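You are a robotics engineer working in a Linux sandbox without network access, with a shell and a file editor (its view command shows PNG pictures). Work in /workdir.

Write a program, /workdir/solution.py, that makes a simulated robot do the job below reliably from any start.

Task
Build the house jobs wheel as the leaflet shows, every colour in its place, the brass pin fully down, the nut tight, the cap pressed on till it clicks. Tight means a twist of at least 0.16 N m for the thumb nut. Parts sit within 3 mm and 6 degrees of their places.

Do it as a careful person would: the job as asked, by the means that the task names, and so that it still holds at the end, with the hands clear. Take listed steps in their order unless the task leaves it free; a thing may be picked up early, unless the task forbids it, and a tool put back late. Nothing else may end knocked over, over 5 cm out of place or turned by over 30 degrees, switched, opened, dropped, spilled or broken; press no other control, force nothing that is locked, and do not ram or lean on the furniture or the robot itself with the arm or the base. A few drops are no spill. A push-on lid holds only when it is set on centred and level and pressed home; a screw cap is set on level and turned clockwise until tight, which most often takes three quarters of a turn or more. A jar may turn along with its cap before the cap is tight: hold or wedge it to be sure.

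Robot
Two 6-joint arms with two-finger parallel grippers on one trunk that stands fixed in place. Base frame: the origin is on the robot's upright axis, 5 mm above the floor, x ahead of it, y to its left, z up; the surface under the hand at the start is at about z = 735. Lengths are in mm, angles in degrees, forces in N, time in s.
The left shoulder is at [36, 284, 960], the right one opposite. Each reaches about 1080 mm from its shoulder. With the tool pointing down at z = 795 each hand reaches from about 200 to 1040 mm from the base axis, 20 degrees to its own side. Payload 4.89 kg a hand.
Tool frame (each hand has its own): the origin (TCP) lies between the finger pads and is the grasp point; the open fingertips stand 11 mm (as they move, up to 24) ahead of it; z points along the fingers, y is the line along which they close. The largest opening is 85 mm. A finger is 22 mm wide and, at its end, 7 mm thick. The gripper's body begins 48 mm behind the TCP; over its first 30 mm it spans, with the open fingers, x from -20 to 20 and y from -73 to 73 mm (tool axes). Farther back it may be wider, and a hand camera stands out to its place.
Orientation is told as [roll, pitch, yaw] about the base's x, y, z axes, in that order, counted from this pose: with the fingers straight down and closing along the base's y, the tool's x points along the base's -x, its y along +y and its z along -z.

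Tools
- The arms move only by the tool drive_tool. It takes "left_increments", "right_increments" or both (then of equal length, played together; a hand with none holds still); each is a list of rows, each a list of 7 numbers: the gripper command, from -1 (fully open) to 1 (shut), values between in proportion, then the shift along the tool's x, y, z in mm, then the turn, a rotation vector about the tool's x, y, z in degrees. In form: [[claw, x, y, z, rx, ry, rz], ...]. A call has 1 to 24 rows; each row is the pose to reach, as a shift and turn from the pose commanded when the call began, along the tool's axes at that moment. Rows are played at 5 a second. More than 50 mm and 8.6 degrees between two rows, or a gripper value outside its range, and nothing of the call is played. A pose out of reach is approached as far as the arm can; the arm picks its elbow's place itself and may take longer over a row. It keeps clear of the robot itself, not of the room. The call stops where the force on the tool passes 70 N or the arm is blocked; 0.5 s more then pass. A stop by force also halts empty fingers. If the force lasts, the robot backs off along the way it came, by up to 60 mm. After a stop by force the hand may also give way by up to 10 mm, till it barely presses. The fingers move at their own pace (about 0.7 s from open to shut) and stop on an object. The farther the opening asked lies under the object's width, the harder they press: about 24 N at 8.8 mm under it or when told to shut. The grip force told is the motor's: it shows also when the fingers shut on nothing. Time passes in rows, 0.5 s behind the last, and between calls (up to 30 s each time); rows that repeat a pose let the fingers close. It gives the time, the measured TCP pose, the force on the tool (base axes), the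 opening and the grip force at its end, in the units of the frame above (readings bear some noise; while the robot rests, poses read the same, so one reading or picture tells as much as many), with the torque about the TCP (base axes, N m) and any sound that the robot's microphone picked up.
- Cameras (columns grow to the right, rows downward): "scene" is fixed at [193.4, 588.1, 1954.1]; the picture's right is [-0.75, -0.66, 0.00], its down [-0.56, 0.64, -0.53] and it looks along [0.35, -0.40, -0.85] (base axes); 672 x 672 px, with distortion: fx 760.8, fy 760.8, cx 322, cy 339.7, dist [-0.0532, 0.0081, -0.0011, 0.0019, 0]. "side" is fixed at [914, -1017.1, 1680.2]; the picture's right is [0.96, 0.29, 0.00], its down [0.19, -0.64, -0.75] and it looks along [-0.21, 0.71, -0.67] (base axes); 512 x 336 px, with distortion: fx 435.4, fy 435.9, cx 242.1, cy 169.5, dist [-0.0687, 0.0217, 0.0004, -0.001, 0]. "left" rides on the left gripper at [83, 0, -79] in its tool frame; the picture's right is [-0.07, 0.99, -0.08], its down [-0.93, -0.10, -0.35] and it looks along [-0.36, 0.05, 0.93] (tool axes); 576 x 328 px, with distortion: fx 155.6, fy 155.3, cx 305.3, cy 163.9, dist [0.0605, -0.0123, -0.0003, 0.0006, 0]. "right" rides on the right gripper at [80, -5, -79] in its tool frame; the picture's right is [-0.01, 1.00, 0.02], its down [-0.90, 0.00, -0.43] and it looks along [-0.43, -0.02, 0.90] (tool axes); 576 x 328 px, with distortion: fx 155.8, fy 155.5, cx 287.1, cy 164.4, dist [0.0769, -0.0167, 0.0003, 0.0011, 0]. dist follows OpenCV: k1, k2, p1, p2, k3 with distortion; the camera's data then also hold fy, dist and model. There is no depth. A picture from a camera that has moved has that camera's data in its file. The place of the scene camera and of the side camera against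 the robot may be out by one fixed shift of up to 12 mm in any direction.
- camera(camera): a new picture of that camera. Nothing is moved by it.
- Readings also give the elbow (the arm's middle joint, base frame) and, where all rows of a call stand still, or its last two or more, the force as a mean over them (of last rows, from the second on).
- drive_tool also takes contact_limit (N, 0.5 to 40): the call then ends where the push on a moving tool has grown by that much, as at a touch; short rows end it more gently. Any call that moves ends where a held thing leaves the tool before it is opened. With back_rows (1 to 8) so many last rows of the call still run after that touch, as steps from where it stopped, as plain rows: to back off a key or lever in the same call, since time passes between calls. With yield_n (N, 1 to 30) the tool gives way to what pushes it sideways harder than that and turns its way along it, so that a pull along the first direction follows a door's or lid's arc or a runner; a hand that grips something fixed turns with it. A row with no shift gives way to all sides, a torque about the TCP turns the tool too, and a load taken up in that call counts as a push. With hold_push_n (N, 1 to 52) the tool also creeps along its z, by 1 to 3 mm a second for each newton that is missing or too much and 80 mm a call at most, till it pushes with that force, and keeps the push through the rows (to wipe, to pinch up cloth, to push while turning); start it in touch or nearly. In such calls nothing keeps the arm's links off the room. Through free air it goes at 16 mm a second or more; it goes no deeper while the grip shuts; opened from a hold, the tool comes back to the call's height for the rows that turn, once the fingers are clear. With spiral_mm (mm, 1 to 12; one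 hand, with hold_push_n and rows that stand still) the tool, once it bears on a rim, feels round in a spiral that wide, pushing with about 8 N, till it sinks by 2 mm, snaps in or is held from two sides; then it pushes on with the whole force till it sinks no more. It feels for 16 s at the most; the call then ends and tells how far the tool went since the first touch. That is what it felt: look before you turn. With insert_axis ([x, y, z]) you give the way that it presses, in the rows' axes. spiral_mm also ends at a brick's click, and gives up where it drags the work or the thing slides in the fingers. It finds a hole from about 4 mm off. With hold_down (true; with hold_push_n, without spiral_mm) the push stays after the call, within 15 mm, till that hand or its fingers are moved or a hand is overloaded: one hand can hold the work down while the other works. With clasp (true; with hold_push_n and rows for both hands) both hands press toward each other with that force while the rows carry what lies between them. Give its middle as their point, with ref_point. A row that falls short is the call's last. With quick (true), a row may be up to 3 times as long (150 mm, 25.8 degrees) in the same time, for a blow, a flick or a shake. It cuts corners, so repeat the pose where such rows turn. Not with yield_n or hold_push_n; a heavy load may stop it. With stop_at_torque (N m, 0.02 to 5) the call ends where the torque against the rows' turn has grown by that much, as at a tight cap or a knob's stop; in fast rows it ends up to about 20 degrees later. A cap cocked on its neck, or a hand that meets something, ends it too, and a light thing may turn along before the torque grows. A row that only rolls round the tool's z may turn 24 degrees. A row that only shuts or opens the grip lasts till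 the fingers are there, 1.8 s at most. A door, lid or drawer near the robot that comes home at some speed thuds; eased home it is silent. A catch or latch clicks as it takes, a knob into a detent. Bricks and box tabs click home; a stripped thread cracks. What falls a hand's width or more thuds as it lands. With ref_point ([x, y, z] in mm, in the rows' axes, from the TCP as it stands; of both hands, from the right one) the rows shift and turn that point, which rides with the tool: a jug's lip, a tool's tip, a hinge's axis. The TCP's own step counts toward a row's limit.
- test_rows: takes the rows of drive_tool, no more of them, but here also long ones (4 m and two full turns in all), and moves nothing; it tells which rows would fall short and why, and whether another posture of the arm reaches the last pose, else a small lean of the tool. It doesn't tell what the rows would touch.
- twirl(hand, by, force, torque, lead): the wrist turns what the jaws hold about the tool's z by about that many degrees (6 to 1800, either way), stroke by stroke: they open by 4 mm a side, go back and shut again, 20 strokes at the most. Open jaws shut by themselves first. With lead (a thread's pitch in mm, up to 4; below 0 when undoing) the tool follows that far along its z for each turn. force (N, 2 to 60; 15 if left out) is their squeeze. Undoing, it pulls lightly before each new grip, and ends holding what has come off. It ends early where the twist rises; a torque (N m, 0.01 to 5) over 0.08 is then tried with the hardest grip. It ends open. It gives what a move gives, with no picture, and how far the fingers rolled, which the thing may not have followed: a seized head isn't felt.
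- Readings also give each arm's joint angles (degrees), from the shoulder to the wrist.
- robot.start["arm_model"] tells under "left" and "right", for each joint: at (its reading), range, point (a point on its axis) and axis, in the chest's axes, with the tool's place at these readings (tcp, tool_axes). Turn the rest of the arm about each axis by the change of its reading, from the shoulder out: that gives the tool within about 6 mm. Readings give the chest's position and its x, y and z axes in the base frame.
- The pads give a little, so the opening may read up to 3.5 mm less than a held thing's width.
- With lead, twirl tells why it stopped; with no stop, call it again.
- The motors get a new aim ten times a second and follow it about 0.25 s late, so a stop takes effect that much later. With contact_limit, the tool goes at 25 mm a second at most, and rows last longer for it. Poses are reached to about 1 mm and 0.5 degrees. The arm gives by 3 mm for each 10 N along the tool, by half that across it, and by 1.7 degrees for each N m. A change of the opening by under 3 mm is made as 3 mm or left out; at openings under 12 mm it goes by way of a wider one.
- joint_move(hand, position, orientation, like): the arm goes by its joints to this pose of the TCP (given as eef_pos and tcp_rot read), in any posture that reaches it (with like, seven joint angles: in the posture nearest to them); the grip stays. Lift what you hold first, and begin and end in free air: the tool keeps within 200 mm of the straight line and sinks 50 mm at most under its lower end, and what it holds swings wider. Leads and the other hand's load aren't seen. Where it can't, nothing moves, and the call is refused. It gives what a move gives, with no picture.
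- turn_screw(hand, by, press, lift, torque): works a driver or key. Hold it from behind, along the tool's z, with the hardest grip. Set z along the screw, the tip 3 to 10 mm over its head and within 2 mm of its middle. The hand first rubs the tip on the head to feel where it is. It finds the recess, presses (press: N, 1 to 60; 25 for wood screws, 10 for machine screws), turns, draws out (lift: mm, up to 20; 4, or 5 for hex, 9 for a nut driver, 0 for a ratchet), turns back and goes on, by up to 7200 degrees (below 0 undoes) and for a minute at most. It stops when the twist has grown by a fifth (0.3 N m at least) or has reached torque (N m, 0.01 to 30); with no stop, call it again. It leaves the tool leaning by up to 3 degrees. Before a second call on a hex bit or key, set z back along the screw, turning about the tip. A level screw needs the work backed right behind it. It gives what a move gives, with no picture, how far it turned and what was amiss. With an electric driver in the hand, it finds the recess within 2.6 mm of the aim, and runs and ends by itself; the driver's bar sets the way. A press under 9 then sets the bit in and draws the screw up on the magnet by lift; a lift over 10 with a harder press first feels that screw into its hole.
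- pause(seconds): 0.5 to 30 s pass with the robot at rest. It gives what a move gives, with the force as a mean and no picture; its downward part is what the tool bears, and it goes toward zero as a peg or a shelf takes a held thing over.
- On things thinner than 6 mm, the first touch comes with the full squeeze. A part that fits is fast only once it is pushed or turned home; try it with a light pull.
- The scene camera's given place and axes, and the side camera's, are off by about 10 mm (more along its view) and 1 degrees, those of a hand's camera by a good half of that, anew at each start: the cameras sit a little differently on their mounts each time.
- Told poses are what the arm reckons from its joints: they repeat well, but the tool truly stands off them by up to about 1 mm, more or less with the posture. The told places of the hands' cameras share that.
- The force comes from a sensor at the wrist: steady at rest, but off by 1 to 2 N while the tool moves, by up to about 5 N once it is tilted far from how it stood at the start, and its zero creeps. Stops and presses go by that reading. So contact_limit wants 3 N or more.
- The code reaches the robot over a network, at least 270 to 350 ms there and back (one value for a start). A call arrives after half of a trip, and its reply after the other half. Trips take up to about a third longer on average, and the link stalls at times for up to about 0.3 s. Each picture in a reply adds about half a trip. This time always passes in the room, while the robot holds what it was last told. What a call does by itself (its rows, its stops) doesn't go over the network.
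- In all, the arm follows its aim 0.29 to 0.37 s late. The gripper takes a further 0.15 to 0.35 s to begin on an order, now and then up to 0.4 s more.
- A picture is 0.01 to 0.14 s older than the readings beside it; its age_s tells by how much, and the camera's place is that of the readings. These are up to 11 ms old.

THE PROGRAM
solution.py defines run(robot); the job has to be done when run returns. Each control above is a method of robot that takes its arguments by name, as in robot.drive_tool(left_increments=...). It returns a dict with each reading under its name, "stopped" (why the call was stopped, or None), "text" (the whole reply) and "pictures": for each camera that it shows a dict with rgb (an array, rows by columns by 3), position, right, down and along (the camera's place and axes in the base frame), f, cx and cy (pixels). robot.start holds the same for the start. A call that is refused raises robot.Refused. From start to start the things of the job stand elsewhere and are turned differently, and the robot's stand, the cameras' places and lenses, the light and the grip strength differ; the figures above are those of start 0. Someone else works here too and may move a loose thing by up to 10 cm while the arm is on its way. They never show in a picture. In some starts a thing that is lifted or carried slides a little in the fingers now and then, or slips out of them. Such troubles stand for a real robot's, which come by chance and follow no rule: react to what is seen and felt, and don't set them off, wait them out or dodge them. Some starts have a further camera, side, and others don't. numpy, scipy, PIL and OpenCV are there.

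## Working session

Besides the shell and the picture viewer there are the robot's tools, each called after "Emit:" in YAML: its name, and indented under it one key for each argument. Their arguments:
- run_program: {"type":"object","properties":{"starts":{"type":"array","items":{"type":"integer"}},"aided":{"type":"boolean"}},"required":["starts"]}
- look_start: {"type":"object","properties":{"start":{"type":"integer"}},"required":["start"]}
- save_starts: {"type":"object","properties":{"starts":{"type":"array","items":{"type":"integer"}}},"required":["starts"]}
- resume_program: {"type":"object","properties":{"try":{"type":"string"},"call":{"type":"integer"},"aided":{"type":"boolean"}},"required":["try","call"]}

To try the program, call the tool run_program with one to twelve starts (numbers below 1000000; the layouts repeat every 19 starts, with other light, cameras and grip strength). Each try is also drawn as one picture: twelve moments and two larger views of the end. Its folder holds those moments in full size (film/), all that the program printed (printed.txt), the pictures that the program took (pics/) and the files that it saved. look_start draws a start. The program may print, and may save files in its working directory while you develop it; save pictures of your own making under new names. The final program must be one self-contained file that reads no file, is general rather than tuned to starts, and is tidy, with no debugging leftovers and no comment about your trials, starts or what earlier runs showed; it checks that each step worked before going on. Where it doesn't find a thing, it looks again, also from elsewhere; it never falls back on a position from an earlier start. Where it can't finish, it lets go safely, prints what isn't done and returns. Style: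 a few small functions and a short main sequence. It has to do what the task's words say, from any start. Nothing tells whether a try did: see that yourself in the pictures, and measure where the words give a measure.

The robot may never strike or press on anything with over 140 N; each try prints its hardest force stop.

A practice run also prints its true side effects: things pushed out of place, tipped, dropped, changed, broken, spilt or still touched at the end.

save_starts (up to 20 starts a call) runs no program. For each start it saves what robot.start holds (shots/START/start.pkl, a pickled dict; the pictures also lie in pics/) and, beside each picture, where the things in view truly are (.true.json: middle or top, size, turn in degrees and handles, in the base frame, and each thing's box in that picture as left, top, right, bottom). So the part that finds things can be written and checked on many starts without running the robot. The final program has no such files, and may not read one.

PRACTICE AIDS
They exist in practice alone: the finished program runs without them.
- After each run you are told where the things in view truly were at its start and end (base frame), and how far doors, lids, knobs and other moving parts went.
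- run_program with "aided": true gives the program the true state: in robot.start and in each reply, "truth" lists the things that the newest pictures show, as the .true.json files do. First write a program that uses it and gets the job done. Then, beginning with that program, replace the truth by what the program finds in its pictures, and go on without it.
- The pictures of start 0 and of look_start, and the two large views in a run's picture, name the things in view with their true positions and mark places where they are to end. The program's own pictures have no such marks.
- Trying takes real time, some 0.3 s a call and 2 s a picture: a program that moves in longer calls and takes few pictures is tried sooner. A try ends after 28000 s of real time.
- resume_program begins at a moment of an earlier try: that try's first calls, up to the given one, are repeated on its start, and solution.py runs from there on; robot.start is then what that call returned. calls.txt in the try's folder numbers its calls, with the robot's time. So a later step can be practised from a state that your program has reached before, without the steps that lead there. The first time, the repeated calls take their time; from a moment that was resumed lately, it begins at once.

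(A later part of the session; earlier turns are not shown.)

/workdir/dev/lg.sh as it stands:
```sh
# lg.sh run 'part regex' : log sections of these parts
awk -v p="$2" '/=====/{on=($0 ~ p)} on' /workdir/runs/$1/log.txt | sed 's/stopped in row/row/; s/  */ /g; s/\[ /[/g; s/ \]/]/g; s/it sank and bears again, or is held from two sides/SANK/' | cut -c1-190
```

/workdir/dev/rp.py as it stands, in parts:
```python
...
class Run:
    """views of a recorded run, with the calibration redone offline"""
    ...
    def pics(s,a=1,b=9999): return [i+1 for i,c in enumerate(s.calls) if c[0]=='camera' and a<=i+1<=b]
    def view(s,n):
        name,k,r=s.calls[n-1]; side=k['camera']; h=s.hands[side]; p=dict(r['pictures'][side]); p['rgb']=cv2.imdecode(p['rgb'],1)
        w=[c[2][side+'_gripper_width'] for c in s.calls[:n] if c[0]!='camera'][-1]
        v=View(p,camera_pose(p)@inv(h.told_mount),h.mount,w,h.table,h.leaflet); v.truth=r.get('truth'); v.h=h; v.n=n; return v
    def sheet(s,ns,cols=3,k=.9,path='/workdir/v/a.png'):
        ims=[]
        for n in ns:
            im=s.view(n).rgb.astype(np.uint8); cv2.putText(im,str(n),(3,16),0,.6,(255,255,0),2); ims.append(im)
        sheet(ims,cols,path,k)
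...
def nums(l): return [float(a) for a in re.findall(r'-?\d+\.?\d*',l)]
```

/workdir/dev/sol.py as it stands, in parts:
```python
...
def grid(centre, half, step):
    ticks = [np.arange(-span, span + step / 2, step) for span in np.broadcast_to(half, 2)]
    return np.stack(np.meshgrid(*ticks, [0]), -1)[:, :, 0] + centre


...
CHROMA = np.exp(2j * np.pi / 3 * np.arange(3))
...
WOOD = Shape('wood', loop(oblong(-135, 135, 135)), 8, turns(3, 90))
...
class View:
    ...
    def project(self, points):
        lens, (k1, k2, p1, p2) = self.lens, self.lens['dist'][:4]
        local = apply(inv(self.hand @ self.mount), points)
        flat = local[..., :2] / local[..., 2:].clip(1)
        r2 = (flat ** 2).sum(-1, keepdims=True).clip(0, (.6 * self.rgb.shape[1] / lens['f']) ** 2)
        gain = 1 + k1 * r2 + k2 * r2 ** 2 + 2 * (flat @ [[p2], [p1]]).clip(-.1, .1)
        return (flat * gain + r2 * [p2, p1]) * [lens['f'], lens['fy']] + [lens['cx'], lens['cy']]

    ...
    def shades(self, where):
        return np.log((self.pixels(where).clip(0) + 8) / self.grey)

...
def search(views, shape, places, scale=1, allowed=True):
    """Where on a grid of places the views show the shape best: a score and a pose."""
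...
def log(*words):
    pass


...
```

Emit:
run_program:
  starts: [38,41,43,45,46,48,51,54,55,72]
  aided: true

```text
start 38: the program ran to its end; ended at 948 s after 433 calls; force stops 0; side effects: none; picture: runs/016_start38/film.png
truly, at the start (base frame, mm): jobs board middle [678.0, 77.0, 770.0], turned -93.0 degrees; dishes plate middle [443.0, 299.0, 739.0], turned -14.0 degrees; bins plate middle [707.0, 303.0, 739.0], turned 90.0 degrees; hob plate middle [606.0, 319.0, 739.0], turned -57.0 degrees; alarms plate middle [846.0, 365.0, 739.0], turned 82.0 degrees; spacer middle [799.0, -405.0, 739.0], turned -133.0 degrees; rota wheel middle [731.0, -204.0, 745.0], turned -67.0 degrees; washer middle [412.0, -228.0, 737.0], turned -10.0 degrees; room peg middle [738.0, -440.0, 751.0], turned 155.0 degrees; room peg middle [808.0, -320.0, 751.0], turned 13.0 degrees; room peg middle [512.0, -233.0, 751.0], turned -98.0 degrees; room peg middle [472.0, -53.0, 751.0], turned 7.0 degrees; stop pin middle [751.0, -341.0, 753.0], turned -9.0 degrees; thumb nut middle [570.0, -451.0, 741.0], turned -104.0 degrees; end cap middle [917.0, -342.0, 742.0], turned 11.0 degrees; peg holder middle [602.0, -276.0, 743.0], turned -74.0 degrees
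truly, at the end (base frame, mm): jobs board middle [678.0, 78.0, 770.0], turned -93.0 degrees; dishes plate middle [750.0, 74.0, 752.0], turned -93.0 degrees; bins plate middle [659.0, -8.0, 752.0], turned 177.0 degrees; hob plate middle [578.0, 83.0, 752.0], turned 87.0 degrees; alarms plate middle [669.0, 166.0, 752.0], turned -3.0 degrees; spacer middle [664.0, 80.0, 752.0], turned -89.0 degrees; rota wheel middle [664.0, 79.0, 767.0], turned -2.0 degrees; washer middle [664.0, 79.0, 780.0], turned 3.0 degrees; room peg middle [717.0, 78.0, 769.0], turned -163.0 degrees; room peg middle [663.0, 27.0, 769.0], turned 55.0 degrees; room peg middle [611.0, 81.0, 769.0], turned -84.0 degrees; room peg middle [665.0, 132.0, 769.0], turned 21.0 degrees; stop pin middle [687.0, 55.0, 759.0], turned -48.0 degrees; thumb nut middle [664.0, 79.0, 789.0], turned -151.0 degrees; end cap middle [664.0, 79.0, 804.0], turned 42.0 degrees; peg holder middle [602.0, -276.0, 743.0], turned -74.0 degrees
real 1190 clock 947.7 troubles 0 drops 0 spirals 0 snap 1

start 41: the program ran to its end; ended at 1039 s after 480 calls; force stops 0; side effects: none; picture: runs/016_start41/film.png
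truly, at the start (base frame, mm): jobs board middle [690.0, 123.0, 767.0], turned -74.0 degrees; alarms plate middle [835.0, 411.0, 735.0], turned -97.0 degrees; bins plate middle [632.0, 398.0, 735.0], turned 77.0 degrees; hob plate middle [743.0, 392.0, 735.0], turned 93.0 degrees; dishes plate middle [481.0, 497.0, 735.0], turned -178.0 degrees; spacer middle [514.0, -135.0, 735.0], turned -180.0 degrees; rota wheel middle [790.0, -108.0, 741.0], turned -78.0 degrees; washer middle [911.0, -335.0, 733.0], turned 25.0 degrees; room peg middle [783.0, -270.0, 747.0], turned 171.0 degrees; room peg middle [552.0, -340.0, 747.0], turned 45.0 degrees; room peg middle [662.0, -67.0, 747.0], turned -106.0 degrees; room peg middle [835.0, -275.0, 747.0], turned -66.0 degrees; stop pin middle [949.0, -161.0, 749.0], turned 3.0 degrees; thumb nut middle [668.0, -380.0, 737.0], turned -15.0 degrees; end cap middle [1034.0, -201.0, 738.0], turned 43.0 degrees; peg holder middle [619.0, -211.0, 739.0], turned -82.0 degrees
truly, at the end (base frame, mm): jobs board middle [691.0, 123.0, 767.0], turned -74.0 degrees; alarms plate middle [764.0, 144.0, 748.0], turned -74.0 degrees; bins plate middle [701.0, 31.0, 748.0], turned -164.0 degrees; hob plate middle [589.0, 95.0, 748.0], turned 106.0 degrees; dishes plate middle [652.0, 207.0, 748.0], turned 16.0 degrees; spacer middle [677.0, 119.0, 748.0], turned -147.0 degrees; rota wheel middle [677.0, 119.0, 764.0], turned -73.0 degrees; washer middle [677.0, 119.0, 777.0], turned 53.0 degrees; room peg middle [729.0, 136.0, 766.0], turned -159.0 degrees; room peg middle [693.0, 67.0, 766.0], turned 105.0 degrees; room peg middle [624.0, 103.0, 766.0], turned -90.0 degrees; room peg middle [660.0, 172.0, 766.0], turned -3.0 degrees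; stop pin middle [708.0, 102.0, 755.0], turned -34.0 degrees; thumb nut middle [677.0, 119.0, 787.0], turned -52.0 degrees; end cap middle [677.0, 119.0, 802.0], turned 73.0 degrees; peg holder middle [619.0, -211.0, 739.0], turned -82.0 degrees
real 1335 clock 1038.5 troubles 1 drops 0 spirals 2 snap 1

start 43: the program ran to its end; ended at 1013 s after 461 calls; force stops 0; side effects: none; picture: runs/016_start43/film.png
truly, at the start (base frame, mm): jobs board middle [655.0, 72.0, 772.0], turned -95.0 degrees; alarms plate middle [881.0, 325.0, 737.0], turned 6.0 degrees; bins plate middle [425.0, 413.0, 737.0], turned 53.0 degrees; hob plate middle [608.0, 355.0, 737.0], turned -86.0 degrees; dishes plate middle [693.0, 332.0, 737.0], turned -101.0 degrees; spacer middle [437.0, -363.0, 737.0], turned -22.0 degrees; rota wheel middle [739.0, -193.0, 744.0], turned -81.0 degrees; washer middle [690.0, -411.0, 735.0], turned 50.0 degrees; room peg middle [412.0, -184.0, 750.0], turned -46.0 degrees; room peg middle [726.0, -361.0, 750.0], turned -30.0 degrees; room peg middle [501.0, -296.0, 750.0], turned -102.0 degrees; room peg middle [608.0, -181.0, 750.0], turned 170.0 degrees; stop pin middle [530.0, -225.0, 752.0], turned -91.0 degrees; thumb nut middle [658.0, -309.0, 740.0], turned 75.0 degrees; end cap middle [935.0, -218.0, 740.0], turned 28.0 degrees; peg holder middle [562.0, -235.0, 742.0], turned -91.0 degrees
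truly, at the end (base frame, mm): jobs board middle [647.0, 74.0, 772.0], turned -94.0 degrees; alarms plate middle [728.0, 68.0, 752.0], turned -93.0 degrees; bins plate middle [624.0, -22.0, 752.0], turned 176.0 degrees; hob plate middle [533.0, 83.0, 752.0], turned 86.0 degrees; dishes plate middle [638.0, 173.0, 752.0], turned -4.0 degrees; spacer middle [632.0, 76.0, 752.0], turned -34.0 degrees; rota wheel middle [632.0, 76.0, 768.0], turned -94.0 degrees; washer middle [631.0, 76.0, 783.0], turned 92.0 degrees; room peg middle [691.0, 72.0, 771.0], turned -37.0 degrees; room peg middle [628.0, 17.0, 771.0], turned 10.0 degrees; room peg middle [573.0, 80.0, 771.0], turned -60.0 degrees; room peg middle [636.0, 136.0, 771.0], turned -133.0 degrees; stop pin middle [657.0, 47.0, 759.0], turned -140.0 degrees; thumb nut middle [631.0, 76.0, 793.0], turned -115.0 degrees; end cap middle [631.0, 76.0, 810.0], turned -36.0 degrees; peg holder middle [562.0, -235.0, 742.0], turned -91.0 degrees
real 1245 clock 1012.9 troubles 0 drops 0 spirals 2 snap 1

start 45: the program ran to its end; ended at 712 s after 364 calls; force stops 0; side effects: none; picture: runs/016_start45/film.png
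truly, at the start (base frame, mm): jobs board middle [657.0, -116.0, 780.0], turned -95.0 degrees; dishes plate middle [810.0, 199.0, 745.0], turned 77.0 degrees; bins plate middle [479.0, 142.0, 745.0], turned -109.0 degrees; hob plate middle [592.0, 176.0, 745.0], turned 79.0 degrees; alarms plate middle [703.0, 129.0, 745.0], turned -101.0 degrees; spacer middle [929.0, -451.0, 745.0], turned -146.0 degrees; rota wheel middle [709.0, -361.0, 752.0], turned -88.0 degrees; washer middle [302.0, -208.0, 743.0], turned 123.0 degrees; room peg middle [419.0, -190.0, 758.0], turned -86.0 degrees; room peg middle [582.0, -387.0, 758.0], turned 77.0 degrees; room peg middle [485.0, -448.0, 758.0], turned -75.0 degrees; room peg middle [331.0, -353.0, 758.0], turned -105.0 degrees; stop pin middle [590.0, -624.0, 760.0], turned 134.0 degrees; thumb nut middle [370.0, -461.0, 748.0], turned -102.0 degrees; end cap middle [726.0, -514.0, 748.0], turned 43.0 degrees; peg holder middle [546.0, -406.0, 750.0], turned -81.0 degrees
truly, at the end (base frame, mm): jobs board middle [657.0, -116.0, 780.0], turned -95.0 degrees; dishes plate middle [739.0, -124.0, 760.0], turned -95.0 degrees; bins plate middle [632.0, -212.0, 760.0], turned 175.0 degrees; hob plate middle [544.0, -106.0, 760.0], turned 85.0 degrees; alarms plate middle [650.0, -17.0, 760.0], turned -5.0 degrees; spacer middle [641.0, -114.0, 760.0], turned 152.0 degrees; rota wheel middle [641.0, -114.0, 776.0], turned -95.0 degrees; washer middle [641.0, -114.0, 791.0], turned 122.0 degrees; room peg middle [419.0, -190.0, 758.0], turned -86.0 degrees; room peg middle [582.0, -387.0, 758.0], turned 77.0 degrees; room peg middle [485.0, -448.0, 758.0], turned -75.0 degrees; room peg middle [331.0, -353.0, 758.0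], turned -105.0 degrees; stop pin middle [666.0, -143.0, 767.0], turned 128.0 degrees; thumb nut middle [370.0, -461.0, 748.0], turned -102.0 degrees; end cap middle [726.0, -514.0, 748.0], turned 43.0 degrees; peg holder middle [546.0, -406.0, 750.0], turned -81.0 degrees
Not done: washer, nut, cap, blue peg, green peg, yellow peg, red peg (the washer was not found).
real 636 clock 712.2 troubles 1 drops 0 spirals 0 snap 0

start 46: the program ran to its end; ended at 1272 s after 667 calls; force stops 0; side effects: none; picture: runs/016_start46/film.png
truly, at the start (base frame, mm): jobs board middle [807.0, 54.0, 779.0], turned -90.0 degrees; alarms plate middle [992.0, 337.0, 747.0], turned -91.0 degrees; bins plate middle [899.0, 279.0, 747.0], turned -76.0 degrees; hob plate middle [742.0, 349.0, 747.0], turned -66.0 degrees; dishes plate middle [588.0, 300.0, 747.0], turned 22.0 degrees; spacer middle [1033.0, -382.0, 747.0], turned -100.0 degrees; rota wheel middle [878.0, -231.0, 753.0], turned -83.0 degrees; washer middle [858.0, -434.0, 745.0], turned -50.0 degrees; room peg middle [714.0, -395.0, 759.0], turned -143.0 degrees; room peg middle [656.0, -357.0, 759.0], turned 23.0 degrees; room peg middle [795.0, -127.0, 759.0], turned -90.0 degrees; room peg middle [586.0, 112.0, 759.0], turned -50.0 degrees; stop pin middle [939.0, -377.0, 761.0], turned 176.0 degrees; thumb nut middle [817.0, -348.0, 750.0], turned 113.0 degrees; end cap middle [788.0, -457.0, 750.0], turned -143.0 degrees; peg holder middle [714.0, -241.0, 752.0], turned -90.0 degrees
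truly, at the end (base frame, mm): jobs board middle [808.0, 55.0, 779.0], turned -89.0 degrees; alarms plate middle [882.0, 56.0, 761.0], turned -90.0 degrees; bins plate middle [794.0, -33.0, 761.0], turned -179.0 degrees; hob plate middle [705.0, 54.0, 761.0], turned 91.0 degrees; dishes plate middle [792.0, 143.0, 761.0], turned 1.0 degrees; spacer middle [794.0, 56.0, 761.0], turned -55.0 degrees; rota wheel middle [794.0, 55.0, 776.0], turned 8.0 degrees; washer middle [793.0, 55.0, 788.0], turned 131.0 degrees; room peg middle [714.0, -395.0, 759.0], turned -143.0 degrees; room peg middle [656.0, -357.0, 759.0], turned 23.0 degrees; room peg middle [795.0, -127.0, 759.0], turned -90.0 degrees; room peg middle [586.0, 112.0, 759.0], turned -50.0 degrees; stop pin middle [814.0, 83.0, 775.0], turned -70.0 degrees; thumb nut middle [817.0, -348.0, 750.0], turned 113.0 degrees; end cap middle [788.0, -457.0, 750.0], turned -143.0 degrees
Not done: washer, nut, cap, blue peg, green peg, yellow peg, red peg (the washer could not be fitted).
real 1307 clock 1272.1 troubles 3 drops 0 spirals 5 snap 0

start 48: the program ran to its end; ended at 956 s after 449 calls; force stops 0; side effects: none; picture: runs/016_start48/film.png
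truly, at the start (base frame, mm): jobs board middle [809.0, 93.0, 774.0], turned -92.0 degrees; alarms plate middle [870.0, 339.0, 740.0], turned -95.0 degrees; bins plate middle [781.0, 335.0, 740.0], turned -80.0 degrees; hob plate middle [605.0, 328.0, 740.0], turned -22.0 degrees; dishes plate middle [956.0, 361.0, 740.0], turned -97.0 degrees; spacer middle [655.0, -230.0, 740.0], turned -179.0 degrees; rota wheel middle [864.0, -221.0, 747.0], turned -76.0 degrees; washer middle [805.0, -450.0, 738.0], turned 154.0 degrees; room peg middle [562.0, -119.0, 753.0], turned -61.0 degrees; room peg middle [613.0, -33.0, 753.0], turned 66.0 degrees; room peg middle [808.0, -397.0, 753.0], turned 47.0 degrees; room peg middle [676.0, -374.0, 753.0], turned 26.0 degrees; stop pin middle [886.0, -357.0, 755.0], turned -71.0 degrees; thumb nut middle [1010.0, -383.0, 743.0], turned 127.0 degrees; end cap middle [957.0, -333.0, 744.0], turned 3.0 degrees; peg holder middle [727.0, -222.0, 758.0], turned -62.0 degrees
truly, at the end (base frame, mm): jobs board middle [809.0, 93.0, 774.0], turned -92.0 degrees; alarms plate middle [888.0, 90.0, 755.0], turned -92.0 degrees; bins plate middle [790.0, 0.0, 755.0], turned 178.0 degrees; hob plate middle [701.0, 97.0, 755.0], turned 88.0 degrees; dishes plate middle [797.0, 187.0, 755.0], turned -2.0 degrees; spacer middle [795.0, 94.0, 755.0], turned -150.0 degrees; rota wheel middle [794.0, 94.0, 771.0], turned -92.0 degrees; washer middle [794.0, 94.0, 784.0], turned -178.0 degrees; room peg middle [852.0, 93.0, 773.0], turned -32.0 degrees; room peg middle [793.0, 37.0, 773.0], turned 77.0 degrees; room peg middle [738.0, 96.0, 773.0], turned 90.0 degrees; room peg middle [796.0, 151.0, 773.0], turned 102.0 degrees; stop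 pin middle [820.0, 67.0, 761.0], turned -107.0 degrees; thumb nut middle [794.0, 94.0, 795.0], turned -146.0 degrees; end cap middle [794.0, 94.0, 811.0], turned 31.0 degrees
real 1254 clock 955.5 troubles 1 drops 0 spirals 1 snap 1

start 51: the program ran to its end; ended at 1010 s after 540 calls; force stops 0; side effects: none; picture: runs/016_start51/film.png
truly, at the start (base frame, mm): 
truly, at the end (base frame, mm): 
Not done: washer, nut, cap, blue peg, green peg, yellow peg, red peg (the washer was not found).
real 962 clock 1010.2 troubles 0 drops 0 spirals 1 snap 0

start 54: the program ran to its end; ended at 1083 s after 504 calls; force stops 0; side effects: none; picture: runs/016_start54/film.png
truly, at the start (base frame, mm): jobs board middle [757.0, 41.0, 770.0], turned -88.0 degrees; dishes plate middle [968.0, 440.0, 738.0], turned 29.0 degrees; bins plate middle [621.0, 356.0, 738.0], turned -86.0 degrees; hob plate middle [774.0, 453.0, 738.0], turned -82.0 degrees; alarms plate middle [470.0, 198.0, 738.0], turned -101.0 degrees; spacer middle [1047.0, -236.0, 738.0], turned 5.0 degrees; rota wheel middle [824.0, -217.0, 744.0], turned -70.0 degrees; washer middle [888.0, -355.0, 736.0], turned -130.0 degrees; room peg middle [598.0, -394.0, 750.0], turned -25.0 degrees; room peg middle [579.0, -136.0, 750.0], turned -70.0 degrees; room peg middle [602.0, -261.0, 750.0], turned 127.0 degrees; room peg middle [810.0, -326.0, 750.0], turned 173.0 degrees; stop pin middle [824.0, -398.0, 752.0], turned -151.0 degrees; thumb nut middle [559.0, -342.0, 740.0], turned -179.0 degrees; end cap middle [1028.0, -185.0, 741.0], turned 94.0 degrees; peg holder middle [678.0, -242.0, 742.0], turned -84.0 degrees
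truly, at the end (base frame, mm): jobs board middle [757.0, 41.0, 770.0], turned -88.0 degrees; dishes plate middle [833.0, 43.0, 752.0], turned -88.0 degrees; bins plate middle [744.0, -49.0, 752.0], turned -178.0 degrees; hob plate middle [652.0, 39.0, 752.0], turned -88.0 degrees; alarms plate middle [739.0, 131.0, 752.0], turned 2.0 degrees; rota wheel middle [742.0, 42.0, 767.0], turned -87.0 degrees; washer middle [742.0, 41.0, 780.0], turned -99.0 degrees; room peg middle [797.0, 44.0, 769.0], turned 8.0 degrees; room peg middle [745.0, -13.0, 769.0], turned -26.0 degrees; room peg middle [688.0, 39.0, 769.0], turned 160.0 degrees; room peg middle [740.0, 96.0, 769.0], turned -140.0 degrees; stop pin middle [768.0, 17.0, 758.0], turned -114.0 degrees; thumb nut middle [742.0, 41.0, 790.0], turned 43.0 degrees; end cap middle [742.0, 41.0, 806.0], turned 66.0 degrees; peg holder middle [678.0, -242.0, 742.0], turned -84.0 degrees
real 1242 clock 1082.4 troubles 2 drops 2 spirals 0 snap 1

start 55: the program ran to its end; ended at 20 s after 13 calls; force stops 0; side effects: none; picture: runs/016_start55/film.png
truly, at the start (base frame, mm): jobs board middle [663.0, 20.0, 772.0], turned -98.0 degrees; dishes plate middle [665.0, 242.0, 742.0], turned -61.0 degrees; bins plate middle [929.0, 381.0, 742.0], turned -179.0 degrees; hob plate middle [765.0, 323.0, 742.0], turned -105.0 degrees; alarms plate middle [536.0, 383.0, 742.0], turned -77.0 degrees; spacer middle [476.0, -338.0, 742.0], turned 178.0 degrees; rota wheel middle [756.0, -212.0, 748.0], turned -138.0 degrees; washer middle [925.0, -287.0, 740.0], turned 71.0 degrees; room peg middle [701.0, -479.0, 753.0], turned 100.0 degrees; room peg middle [476.0, -290.0, 753.0], turned -22.0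 degrees; room peg middle [870.0, -383.0, 753.0], turned 58.0 degrees; room peg middle [561.0, -358.0, 753.0], turned -21.0 degrees; stop pin middle [945.0, -370.0, 755.0], turned -117.0 degrees; thumb nut middle [973.0, -235.0, 744.0], turned 51.0 degrees; end cap middle [682.0, -435.0, 745.0], turned 173.0 degrees; peg holder middle [630.0, -297.0, 746.0], turned -51.0 degrees
truly, at the end (base frame, mm): jobs board middle [663.0, 20.0, 772.0], turned -98.0 degrees; dishes plate middle [665.0, 242.0, 742.0], turned -61.0 degrees; bins plate middle [929.0, 381.0, 742.0], turned -179.0 degrees; hob plate middle [765.0, 323.0, 742.0], turned -105.0 degrees; alarms plate middle [536.0, 383.0, 742.0], turned -77.0 degrees; spacer middle [476.0, -338.0, 742.0], turned 178.0 degrees; rota wheel middle [756.0, -212.0, 748.0], turned -138.0 degrees; washer middle [925.0, -287.0, 740.0], turned 71.0 degrees; room peg middle [701.0, -479.0, 753.0], turned 100.0 degrees; room peg middle [476.0, -290.0, 753.0], turned -22.0 degrees; room peg middle [870.0, -383.0, 753.0], turned 58.0 degrees; room peg middle [561.0, -358.0, 753.0], turned -21.0 degrees; stop pin middle [945.0, -370.0, 755.0], turned -117.0 degrees; thumb nut middle [973.0, -235.0, 744.0], turned 51.0 degrees; end cap middle [682.0, -435.0, 745.0], turned 173.0 degrees; peg holder middle [630.0, -297.0, 746.0], turned -51.0 degrees
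Not done: teal plate, black plate, orange plate, purple plate, spacer, wheel, pin, washer, nut, cap, blue peg, green peg, yellow peg, red peg (the board was not found).
real 15 clock 19.6 troubles 0 drops 0 spirals 0 snap 0

start 72: the program ran to its end; ended at 1032 s after 443 calls; force stops 0; side effects: none; picture: runs/016_start72/film.png
truly, at the start (base frame, mm): jobs board middle [561.0, -2.0, 777.0], turned -87.0 degrees; alarms plate middle [474.0, 236.0, 743.0], turned -166.0 degrees; bins plate middle [781.0, 212.0, 743.0], turned 94.0 degrees; hob plate middle [668.0, 239.0, 743.0], turned 69.0 degrees; dishes plate middle [923.0, 316.0, 743.0], turned 106.0 degrees; spacer middle [760.0, -524.0, 743.0], turned 145.0 degrees; rota wheel middle [765.0, -320.0, 750.0], turned -72.0 degrees; washer middle [952.0, -364.0, 741.0], turned -41.0 degrees; room peg middle [770.0, -455.0, 756.0], turned -1.0 degrees; room peg middle [493.0, -341.0, 756.0], turned 0.0 degrees; room peg middle [835.0, -22.0, 756.0], turned -74.0 degrees; room peg middle [624.0, -204.0, 749.0], turned 142.0 degrees; stop pin middle [505.0, -297.0, 758.0], turned 139.0 degrees; thumb nut middle [887.0, -492.0, 745.0], turned -45.0 degrees; end cap middle [757.0, -107.0, 746.0], turned 95.0 degrees; peg holder middle [587.0, -347.0, 748.0], turned -79.0 degrees
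truly, at the end (base frame, mm): jobs board middle [561.0, -1.0, 777.0], turned -87.0 degrees; alarms plate middle [640.0, 2.0, 757.0], turned -87.0 degrees; bins plate middle [549.0, -98.0, 757.0], turned -177.0 degrees; hob plate middle [449.0, -6.0, 757.0], turned 93.0 degrees; dishes plate middle [540.0, 94.0, 757.0], turned 3.0 degrees; spacer middle [545.0, -1.0, 757.0], turned -167.0 degrees; rota wheel middle [545.0, -1.0, 774.0], turned 4.0 degrees; washer middle [545.0, -2.0, 788.0], turned -81.0 degrees; room peg middle [603.0, 3.0, 776.0], turned -111.0 degrees; room peg middle [549.0, -59.0, 776.0], turned 49.0 degrees; room peg middle [487.0, -6.0, 776.0], turned -51.0 degrees; room peg middle [541.0, 57.0, 776.0], turned 10.0 degrees; stop pin middle [573.0, -27.0, 764.0], turned -82.0 degrees; thumb nut middle [545.0, -2.0, 798.0], turned 177.0 degrees; end cap middle [545.0, -2.0, 814.0], turned 111.0 degrees; peg holder middle [587.0, -347.0, 748.0], turned -79.0 degrees
real 1347 clock 1032.2 troubles 1 drops 0 spirals 1 snap 1
```

```bash
cd /workdir/dev && python sm.py '016_start[347]*' | cut -c1-170; python sm.py '016_start5[14]' | cut -c1-170; sh lg.sh 016_start46 'wheel|pin' | grep -v "locate\|board"
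```

```text
## 016_start38 56 tea35 pur21 ora22 bla21 spa22 whe22 pin24 was21 nut72 cap23 blu23 red23 yel23 gre23 | pressed -0.13 -0.13 -0.92 -0.92 -0.92 -1.12
   washer 244 472 sits 0.88 [ 2.17 1.56 -0. ] -4.03 -4.03
## 016_start41 56 pur35 tea12 tea54 ora21 bla21 spa21 whe23 pin24 was21 nut73 cap23 blu23 red24 yel25 gre22 | pressed 0.28 0.26 -0.14 -0.64 -0.04 -0.64
   teal pla 103 197 TROUBLE the part is not in the hand
   teal pla 152 290 > l hold_p=10 spiral=3 [648.9, 214.7, 765.4] F [-0.5, 0.3, 2.4] Tz -0.02 w 45.20 went: [-0.1, -0.5, -7.0] | row 2: SANK
   wheel 238 458 > l hold_p=10 spiral=3 [676.1, 119.0, 786.3] F [-0.6, 0.2, 2.1] Tz -0.01 w 23.60 went: [-0.4, 1.1, -27.6] | row 2: SANK
   washer 288 558 sits 0.88 [ 2.08 0.7 -0. ] -4.25 -4.25
## 016_start43 56 pur39 tea21 ora22 bla22 spa22 spa36 whe21 pin23 was21 nut60 cap24 blu23 red24 yel23 gre22 | pressed -0.24 0.13 -0.63 -0.83 -0.63 -0.53
   purple p 87 177 > l hold_p=10 spiral=3 [733.3, 125.6, 771.2] F [0.6, 1.9, 1.5] Tz -0.11 w 48.30 went: [-1.5, 4.1, -8.7] | row 2: SANK
   purple p 90 195 > l hold_p=10 spiral=3 [723.0, 128.5, 770.7] F [2.2, -5.0, 10.0] Tz -0.59 w 48.30 went: [-10.2, 3.0, -0.6]
   spacer 182 380 sits 0.81 [1.36 1.35 0. ] -5.37 -5.37
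   spacer 218 444 sits 0.84 [0.5 1.23 0. ] -2.97 -2.97
   washer 283 569 sits 0.88 [1.43 1.32 0. ] -3.57 -3.57
## 016_start45 56 tea36 pur6 pur25 ora21 bla20 spa23 whe21 pin23 was21 was110 | pressed -0.47
   purple p 98 188 TROUBLE the part has moved
   spacer 169 333 seek spacer 0.79 [ 928. -452. 740.26] 0.49 [ 928.14 -451.2 740.26] 1.00 0
   washer 252 491 sits 0.88 [3.94 0.83 0. ] -7.50 -7.50
   washer 270 524 seek washer 0.46 [1032. -312. 740.26] 0.28 [1042. -268. 740.26] 0 0
   washer 274 533 seek washer 0.43 [ 828. -100. 740.26] 0.38 [ 826.86 -184.51 746.19] 0.33 0
   washer 278 542 seek washer 0.42 [ 817.04 -114.63 753.09] 0.38 [ 827.48 -186.22 744.44] 0.38 0
   washer 311 597 seek washer 0.42 [ 653.33 -128.39 772.25] 0.41 [ 605.77 -228.74 762.74] 0.33 0
   washer 316 611 seek washer 0.39 [ 813.04 -170.63 753.09] 0.42 [ 823.49 -197.32 754.5 ] 0.38 0
   washer 320 621 seek washer 0.39 [ 828. -280. 740.26] 0.38 [ 822.83 -198.75 758.13] 0.33 0
   washer 353 678 seek washer 0.41 [828. -78. 740.26] 0.37 [ 672.85 -225.67 764.25] 0.00 0
   washer 358 696 seek washer 0.41 [1034. -312. 740.26] 0.29 [1034. -294. 740.26] 0 0
   washer 362 706 seek washer 0.40 [828. -98. 740.26] 0.38 [ 829.4 -172.74 740.26] 0.33 0
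## 016_start46 61 pur39 tea21 ora22 bla21 spa22 whe21 pin24 was21 was39 was120 was22 was21 was39 was20 was6 was21 was125 | pressed -0.34
    23 46 leaflet 0.40 [1030.72 -21.65 746.49] -2.22 390.19 0.58
    23 46 drawing [0.02 0.05 0.02 0.02] 0.99 (orange teal black purple)
    23 46 drawing [0.01 0.02 0.02 0.01] 3.78 (yellow red green blue)
   purple p 92 180 > l hold_p=10 spiral=3 [873.2, 108.1, 783.1] F [-1.6, 0.6, -0.5] Tz 0.09 w 43.70 went: [-3.5, 3.8, -6.2] | row 2: SANK
   purple p 95 192 > l hold_p=10 spiral=3 [873.4, 109.4, 781.6] F [-1.2, 0.7, -0.8] Tz 0.08 w 43.70 went: [0.4, 1.0, -1.6] | row 2: SANK
   orange p 125 243 seek orange plate 0.41 [750. 356. 742.61] 0.49 [750.66 352.5 742.61] 1.00 0
   washer 252 493 sits 0.92 [3.21 1.7 0. ] -5.05 -5.05
   washer 283 554 > r hold_p=10 spiral=3 [796.7, 57.0, 824.6] F [0.8, 0.6, 0.8] Tz 0.00 w 22.60 went: [3.8, 1.3, -22.4] | row 2: SANK
   washer 286 564 > r hold_p=10 spiral=3 [796.8, 57.2, 797.9] F [0.5, -0.2, 1.5] Tz 0.01 w 23.00 went: [-0.1, 0.2, -26.7] | row 2: SANK
   washer 291 570 sits 0.88 [ 3.61 2.4 -0. ] -5.88 -5.88
   washer 310 603 seek washer 0.40 [1066. 260. 742.61] 0.41 [1061.81 258.1 742.61] 0.43 0
   washer 314 611 seek washer 0.40 [792.79 83.51 764.17] 0.43 [819.18 -22.03 771.68] 0.46 0
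   washer 319 623 seek washer 0.38 [ 660. -354. 742.99] 0.33 [ 660.38 -359.34 750.29] 0.38 0
   washer 352 682 seek washer 0.48 [796.67 36.04 772.35] 0.46 [811.74 61.3 755.77] 0.50 0
   washer 356 689 seek washer 0.44 [1024. 82. 742.61] 0.38 [1032.71 139.94 742.61] 0.29 0
   washer 360 696 seek washer 0.44 [1026. 120. 742.61] 0.38 [1030.67 103.78 742.61] 0.36 0
   washer 406 787 > r hold_p=10 spiral=3 [798.0, 58.2, 797.8] F [0.2, 0.4, 1.2] Tz 0.01 w 22.60 went: [4.1, 1.7, -49.4] | row 2: SANK
   washer 411 793 sits 0.88 [ 3.32 1.9 -0. ] -5.01 -5.01
   washer 433 834 TROUBLE the fingers met something
   washer 454 873 sits 0.88 [ 2.23 1.51 -0. ] -5.02 -5.02
   washer 472 905 seek washer 0.40 [ 660. -354. 742.99] 0.34 [ 659.05 -359.07 754.54] 0.50 0
   washer 493 946 sits 0.88 [2.3 2.07 0. ] -5.23 -5.23
   washer 513 983 TROUBLE the part has moved
   washer 519 999 TROUBLE the part has moved
   washer 540 1041 sits 0.88 [2.9 2.23 0. ] -5.35 -5.35
   washer 562 1078 seek washer 0.40 [815.16 51.67 754.55] 0.45 [796.1 65.01 772.8 ] 0.17 0
   washer 566 1088 seek washer 0.40 [793.16 85.67 764.17] 0.43 [857.17 -33.51 758.41] 0.38 0
   washer 570 1097 seek washer 0.39 [ 662. -354. 742.99] 0.32 [ 660.82 -360.38 751.24] 0.50 0
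   washer 603 1155 seek washer 0.46 [796.67 36.04 772.35] 0.49 [812.13 60.18 755.24] 0.46 0
   washer 607 1162 seek washer 0.43 [1026. 124. 742.61] 0.34 [1023.24 156.49 747.2 ] 0.42 0
   washer 611 1171 seek washer 0.41 [828.67 -19.96 772.35] 0.46 [794.57 56.49 783.94] 0.92 0
   washer 615 1177 seek washer 0.41 [806.67 68.04 754.12] 0.43 [844.37 -18.47 760.03] 0.46 0
   washer 665 1266 sits 0.88 [2.19 1.5 0. ] -4.54 -4.54
## 016_start48 56 pur20 pur25 tea22 ora21 bla21 spa22 whe23 pin24 was23 nut69 cap25 blu23 red25 yel25 gre23 | pressed -0.72 -0.37 -1.10 -1.40 -0.45 -0.95
   purple p 76 137 TROUBLE the part has moved
   spacer 187 346 sits 0.78 [1.38 0.8 0. ] -3.97 -3.97
   wheel 205 382 > r hold_p=10 spiral=3 [794.6, 94.3, 793.8] F [-0.4, -0.7, 1.1] Tz 0.00 w 26.50 went: [-0.2, 0.9, -28.2] | row 2: SANK
   washer 257 482 sits 0.88 [ 2.42 1.16 -0. ] -3.62 -3.62
## 016_start72 56 pur35 tea21 ora21 bla20 spa23 whe23 pin23 was21 nut66 cap23 blu6 blu29 red27 yel24 gre23 | pressed 0.45 0.41 -0.10 -0.40 -0.00 -0.30
   wheel 194 397 > r hold_p=10 spiral=3 [545.5, -1.9, 796.4] F [0.6, 0.1, 0.9] Tz 0.02 w 25.00 went: [-0.8, 0.1, -28.6] | row 2: SANK
   blue peg 338 774 TROUBLE the part has moved
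   blue peg 342 787 seek blue peg 0.64 [ 770. -456. 737.65] 0.45 [ 703.75 -494.24 737.65] 0.82 1
   blue peg 346 793 seek blue peg 0.64 [ 704. -494. 737.65] 0.64 [ 703.72 -494.11 737.65] 0.92 1
   red peg 371 857 seek red peg 0.54 [ 628. -200. 737.65] 0.75 [ 628.08 -198.7 737.65] 0.88 1
## 016_start51 56 tea35 pur21 ora22 bla20 spa22 spa36 spa38 spa35 spa76 whe22 pin24 was21 was110 | pressed -0.19
   spacer 176 341 sits 0.84 [4.12 1.97 0. ] -10.26 -10.26
   spacer 212 403 sits 0.72 [2.77 2.09 0. ] -6.83 -6.83
   spacer 230 432 seek spacer 0.63 [695.27 -41.91 753.46] 0.68 [695.34 -43.76 755.4 ] 0.62 0
   spacer 245 469 > r hold_p=10 spiral=3 [695.0, -44.4, 780.8] F [0.1, -0.2, 0.5] Tz 0.00 w 28.90 went: [-0.4, -0.9, -1.5] | row 2: SANK
   spacer 250 475 sits 0.78 [ 2.95 2.08 -0. ] -8.54 -8.54
   spacer 268 504 seek spacer 0.59 [695.73 -43.82 753.46] 0.71 [694.52 -44.1 757.88] 0.66 0
   spacer 285 534 sits 0.78 [3.11 2.07 0. ] -7.80 -7.80
   spacer 303 564 seek spacer 0.52 [888.01 -51.57 754.14] 0.32 [887.15 -93.44 763.93] 0.34 0
   spacer 307 572 seek spacer 0.46 [870.01 -35.57 773.17] 0.33 [893.93 28.57 763.82] 0.44 0
   spacer 311 581 seek spacer 0.42 [894.01 66.43 754.14] 0.35 [902.09 79.03 751.08] 0.25 0
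   spacer 344 637 seek spacer 0.57 [698.01 -45.57 754.14] 0.72 [697.36 -43.81 754.46] 0.72 0
   washer 428 797 sits 0.92 [3.33 1.75 0. ] -5.12 -5.12
   washer 446 826 seek washer 0.46 [1086. -230. 741.44] 0.35 [1064.71 -334.26 741.44] 0.00 0
   washer 450 839 seek washer 0.43 [1066. -334. 741.44] 0.52 [1085.91 -260.49 741.44] 0.42 0
   washer 454 852 seek washer 0.42 [1082. -264. 741.44] 0.42 [1099.27 -195.18 741.44] 0.00 0
   washer 487 906 seek washer 0.45 [ 720.54 -125.74 773.17] 0.46 [ 752.85 -139.13 763.73] 0.42 0
   washer 492 924 seek washer 0.39 [1082. -296. 741.44] 0.46 [1087.81 -229.32 741.44] 0.00 0
   washer 496 932 seek washer 0.39 [879.84 60.08 753.46] 0.42 [879.91 56.1 753.34] 0.33 0
   washer 530 989 seek washer 0.48 [1084. -238. 741.44] 0.36 [1063.57 -333.73 741.44] 0.00 0
   washer 534 996 seek washer 0.44 [1104. 36. 742.13] 0 [1104. 36. 741.44] 0 0
   washer 538 1004 seek washer 0.44 [1112. 78. 742.13] 0 [1112. 78. 741.44] 0 0
## 016_start54 56 tea36 pur21 ora12 ora51 bla12 bla51 spa22 whe21 pin23 was21 nut60 cap23 blu24 red23 yel23 gre23 | pressed 0.55 0.33 -0.52 -0.82 -0.22 -0.72
   orange p 117 232 seek orange plate 0.43 [786. 452. 732.87] 0.49 [784.36 454.2 732.87] 1.00 0
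   orange p 125 251 TROUBLE row 6 (left hand): the held thing left the tool
   black pl 188 374 TROUBLE row 5 (left hand): the held thing left the tool
   washer 326 648 sits 0.92 [2.55 0.9 0. ] -3.40 -3.40
 186 370 ===== wheel
 190 377 seek wheel 0.57 [877. -232. 742.99] 0.83 [877.69 -230.81 742.99] 1.00 0
 190 377 plan 0.92 0.10 (7.17 -0.00 0.00)
 192 380 truth-part [0.08 -0.24 -0.58] [878.0, -231.0, 753.0] yaw -83.00 tilt 0
 199 393 in hand 0.91 [0.13 0.17 0.12 -0.01 -0.06 -0.08]
 199 393 truth-held [0.18 -0.38 -0.13] [793.0, 54.0, 838.0] yaw -90.00 tilt 0
 201 398 sink -0.10
 202 401 > r contac=4 [793.1, 54.2, 802.7] F [0.4, 0.1, 0.3] Tz 0.00 w 25.00 row 13: CONTACT
 202 401 sink 5.47
 202 401 home [0.24 -0.12 4.47]
 207 407 sits 0.97 [0.07 -0.33 -2.82] 0.38 0.38
 207 407 truth-part [0.46 -0.55 0.27] [793.0, 54.0, 776.0] yaw -93.00 tilt 0
 207 407 ===== pin
 211 416 seek pin 0.74 [938.5 -377.5 742.99] 0.78 [938.45 -377.07 742.99] 0.94 0
 211 416 plan 9.45 0.18 (0.00 -5.00 -45.00)
 213 420 truth-part [0.51 0.04 -0.28] [939.0, -377.0, 761.0] yaw 176.00 tilt 0
 218 430 wheel 0.93 [0.36 -0.06 -2.83]
 220 433 in hand 0.80 [-0. -0. 0.43 0. -0. 0.]
 220 433 truth-held [0.29 -0.33 -0.54] [816.0, 28.0, 804.0] yaw 128.00 tilt 1
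 222 437 sink -0.13
 224 441 sink 0.93
 224 441 home [0.95 1. -0.07]
 229 451 > r contac=4 [816.6, 29.8, 808.0] F [-0.4, 0.1, 1.6] Tz 0.02 w 0.00 row 7: CONTACT
 230 455 > r hold_p=10 [816.8, 30.1, 807.6] F [-1.2, -0.6, 10.2] Tz 0.05 w 0.00 
 230 455 pressed -0.34 False
```

```bash
cd /workdir/dev && python - <<'E'
from rp import *
r=Run('016_start55'); a=[r.view(n).rgb for n in r.pics()[:2]]; v=r.view(r.pics()[0]); s=v.shades(v.project(grid([650,20,751],80,20))); c=np.median(s,(0,1))@CHROMA; print(v.grey,np.median(s,(0,1)),abs(c),np.angle(c,deg=True),v.lens['f'],search([v],WOOD,grid([680,0,751],320,8))[0])
r=Run('016_start54'); L=[l for l in r.log if 'seek orange' in l or 'TROUBLE' in l]; print(*L,sep='\n'); a+=[r.view(int(nums(l)[0])).rgb for l in L if 'seek' in l][-2:]
for d in ('016_start45','016_start51'):
    r=Run(d); i=[k for k,l in enumerate(r.log) if '===== washer' in l][0]; n=[int(nums(l)[0]) for l in r.log[i:] if ' sits ' in l][0]; a+=[r.view(n-2).rgb]
sheet(a,3,k=.85)
E
```

```text
[188.3  182.35 172.78] [0.33 0.37 0.24] 0.11219835413615535 74.33790333714083 191.9 0
 117   232 seek orange plate 0.43 [786.   452.   732.87] 0.49 [784.36 454.2  732.87] 1.00 0
 125   251 TROUBLE stopped in row 6 (left hand): the held thing left the tool; the commanded pose is now the measured one
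 159   312 seek orange plate 0.55 [826.   464.   732.87] 0.55 [826.22 464.48 732.87] 1.00 0
 188   374 TROUBLE stopped in row 5 (left hand): the held thing left the tool; the commanded pose is now the measured one
```

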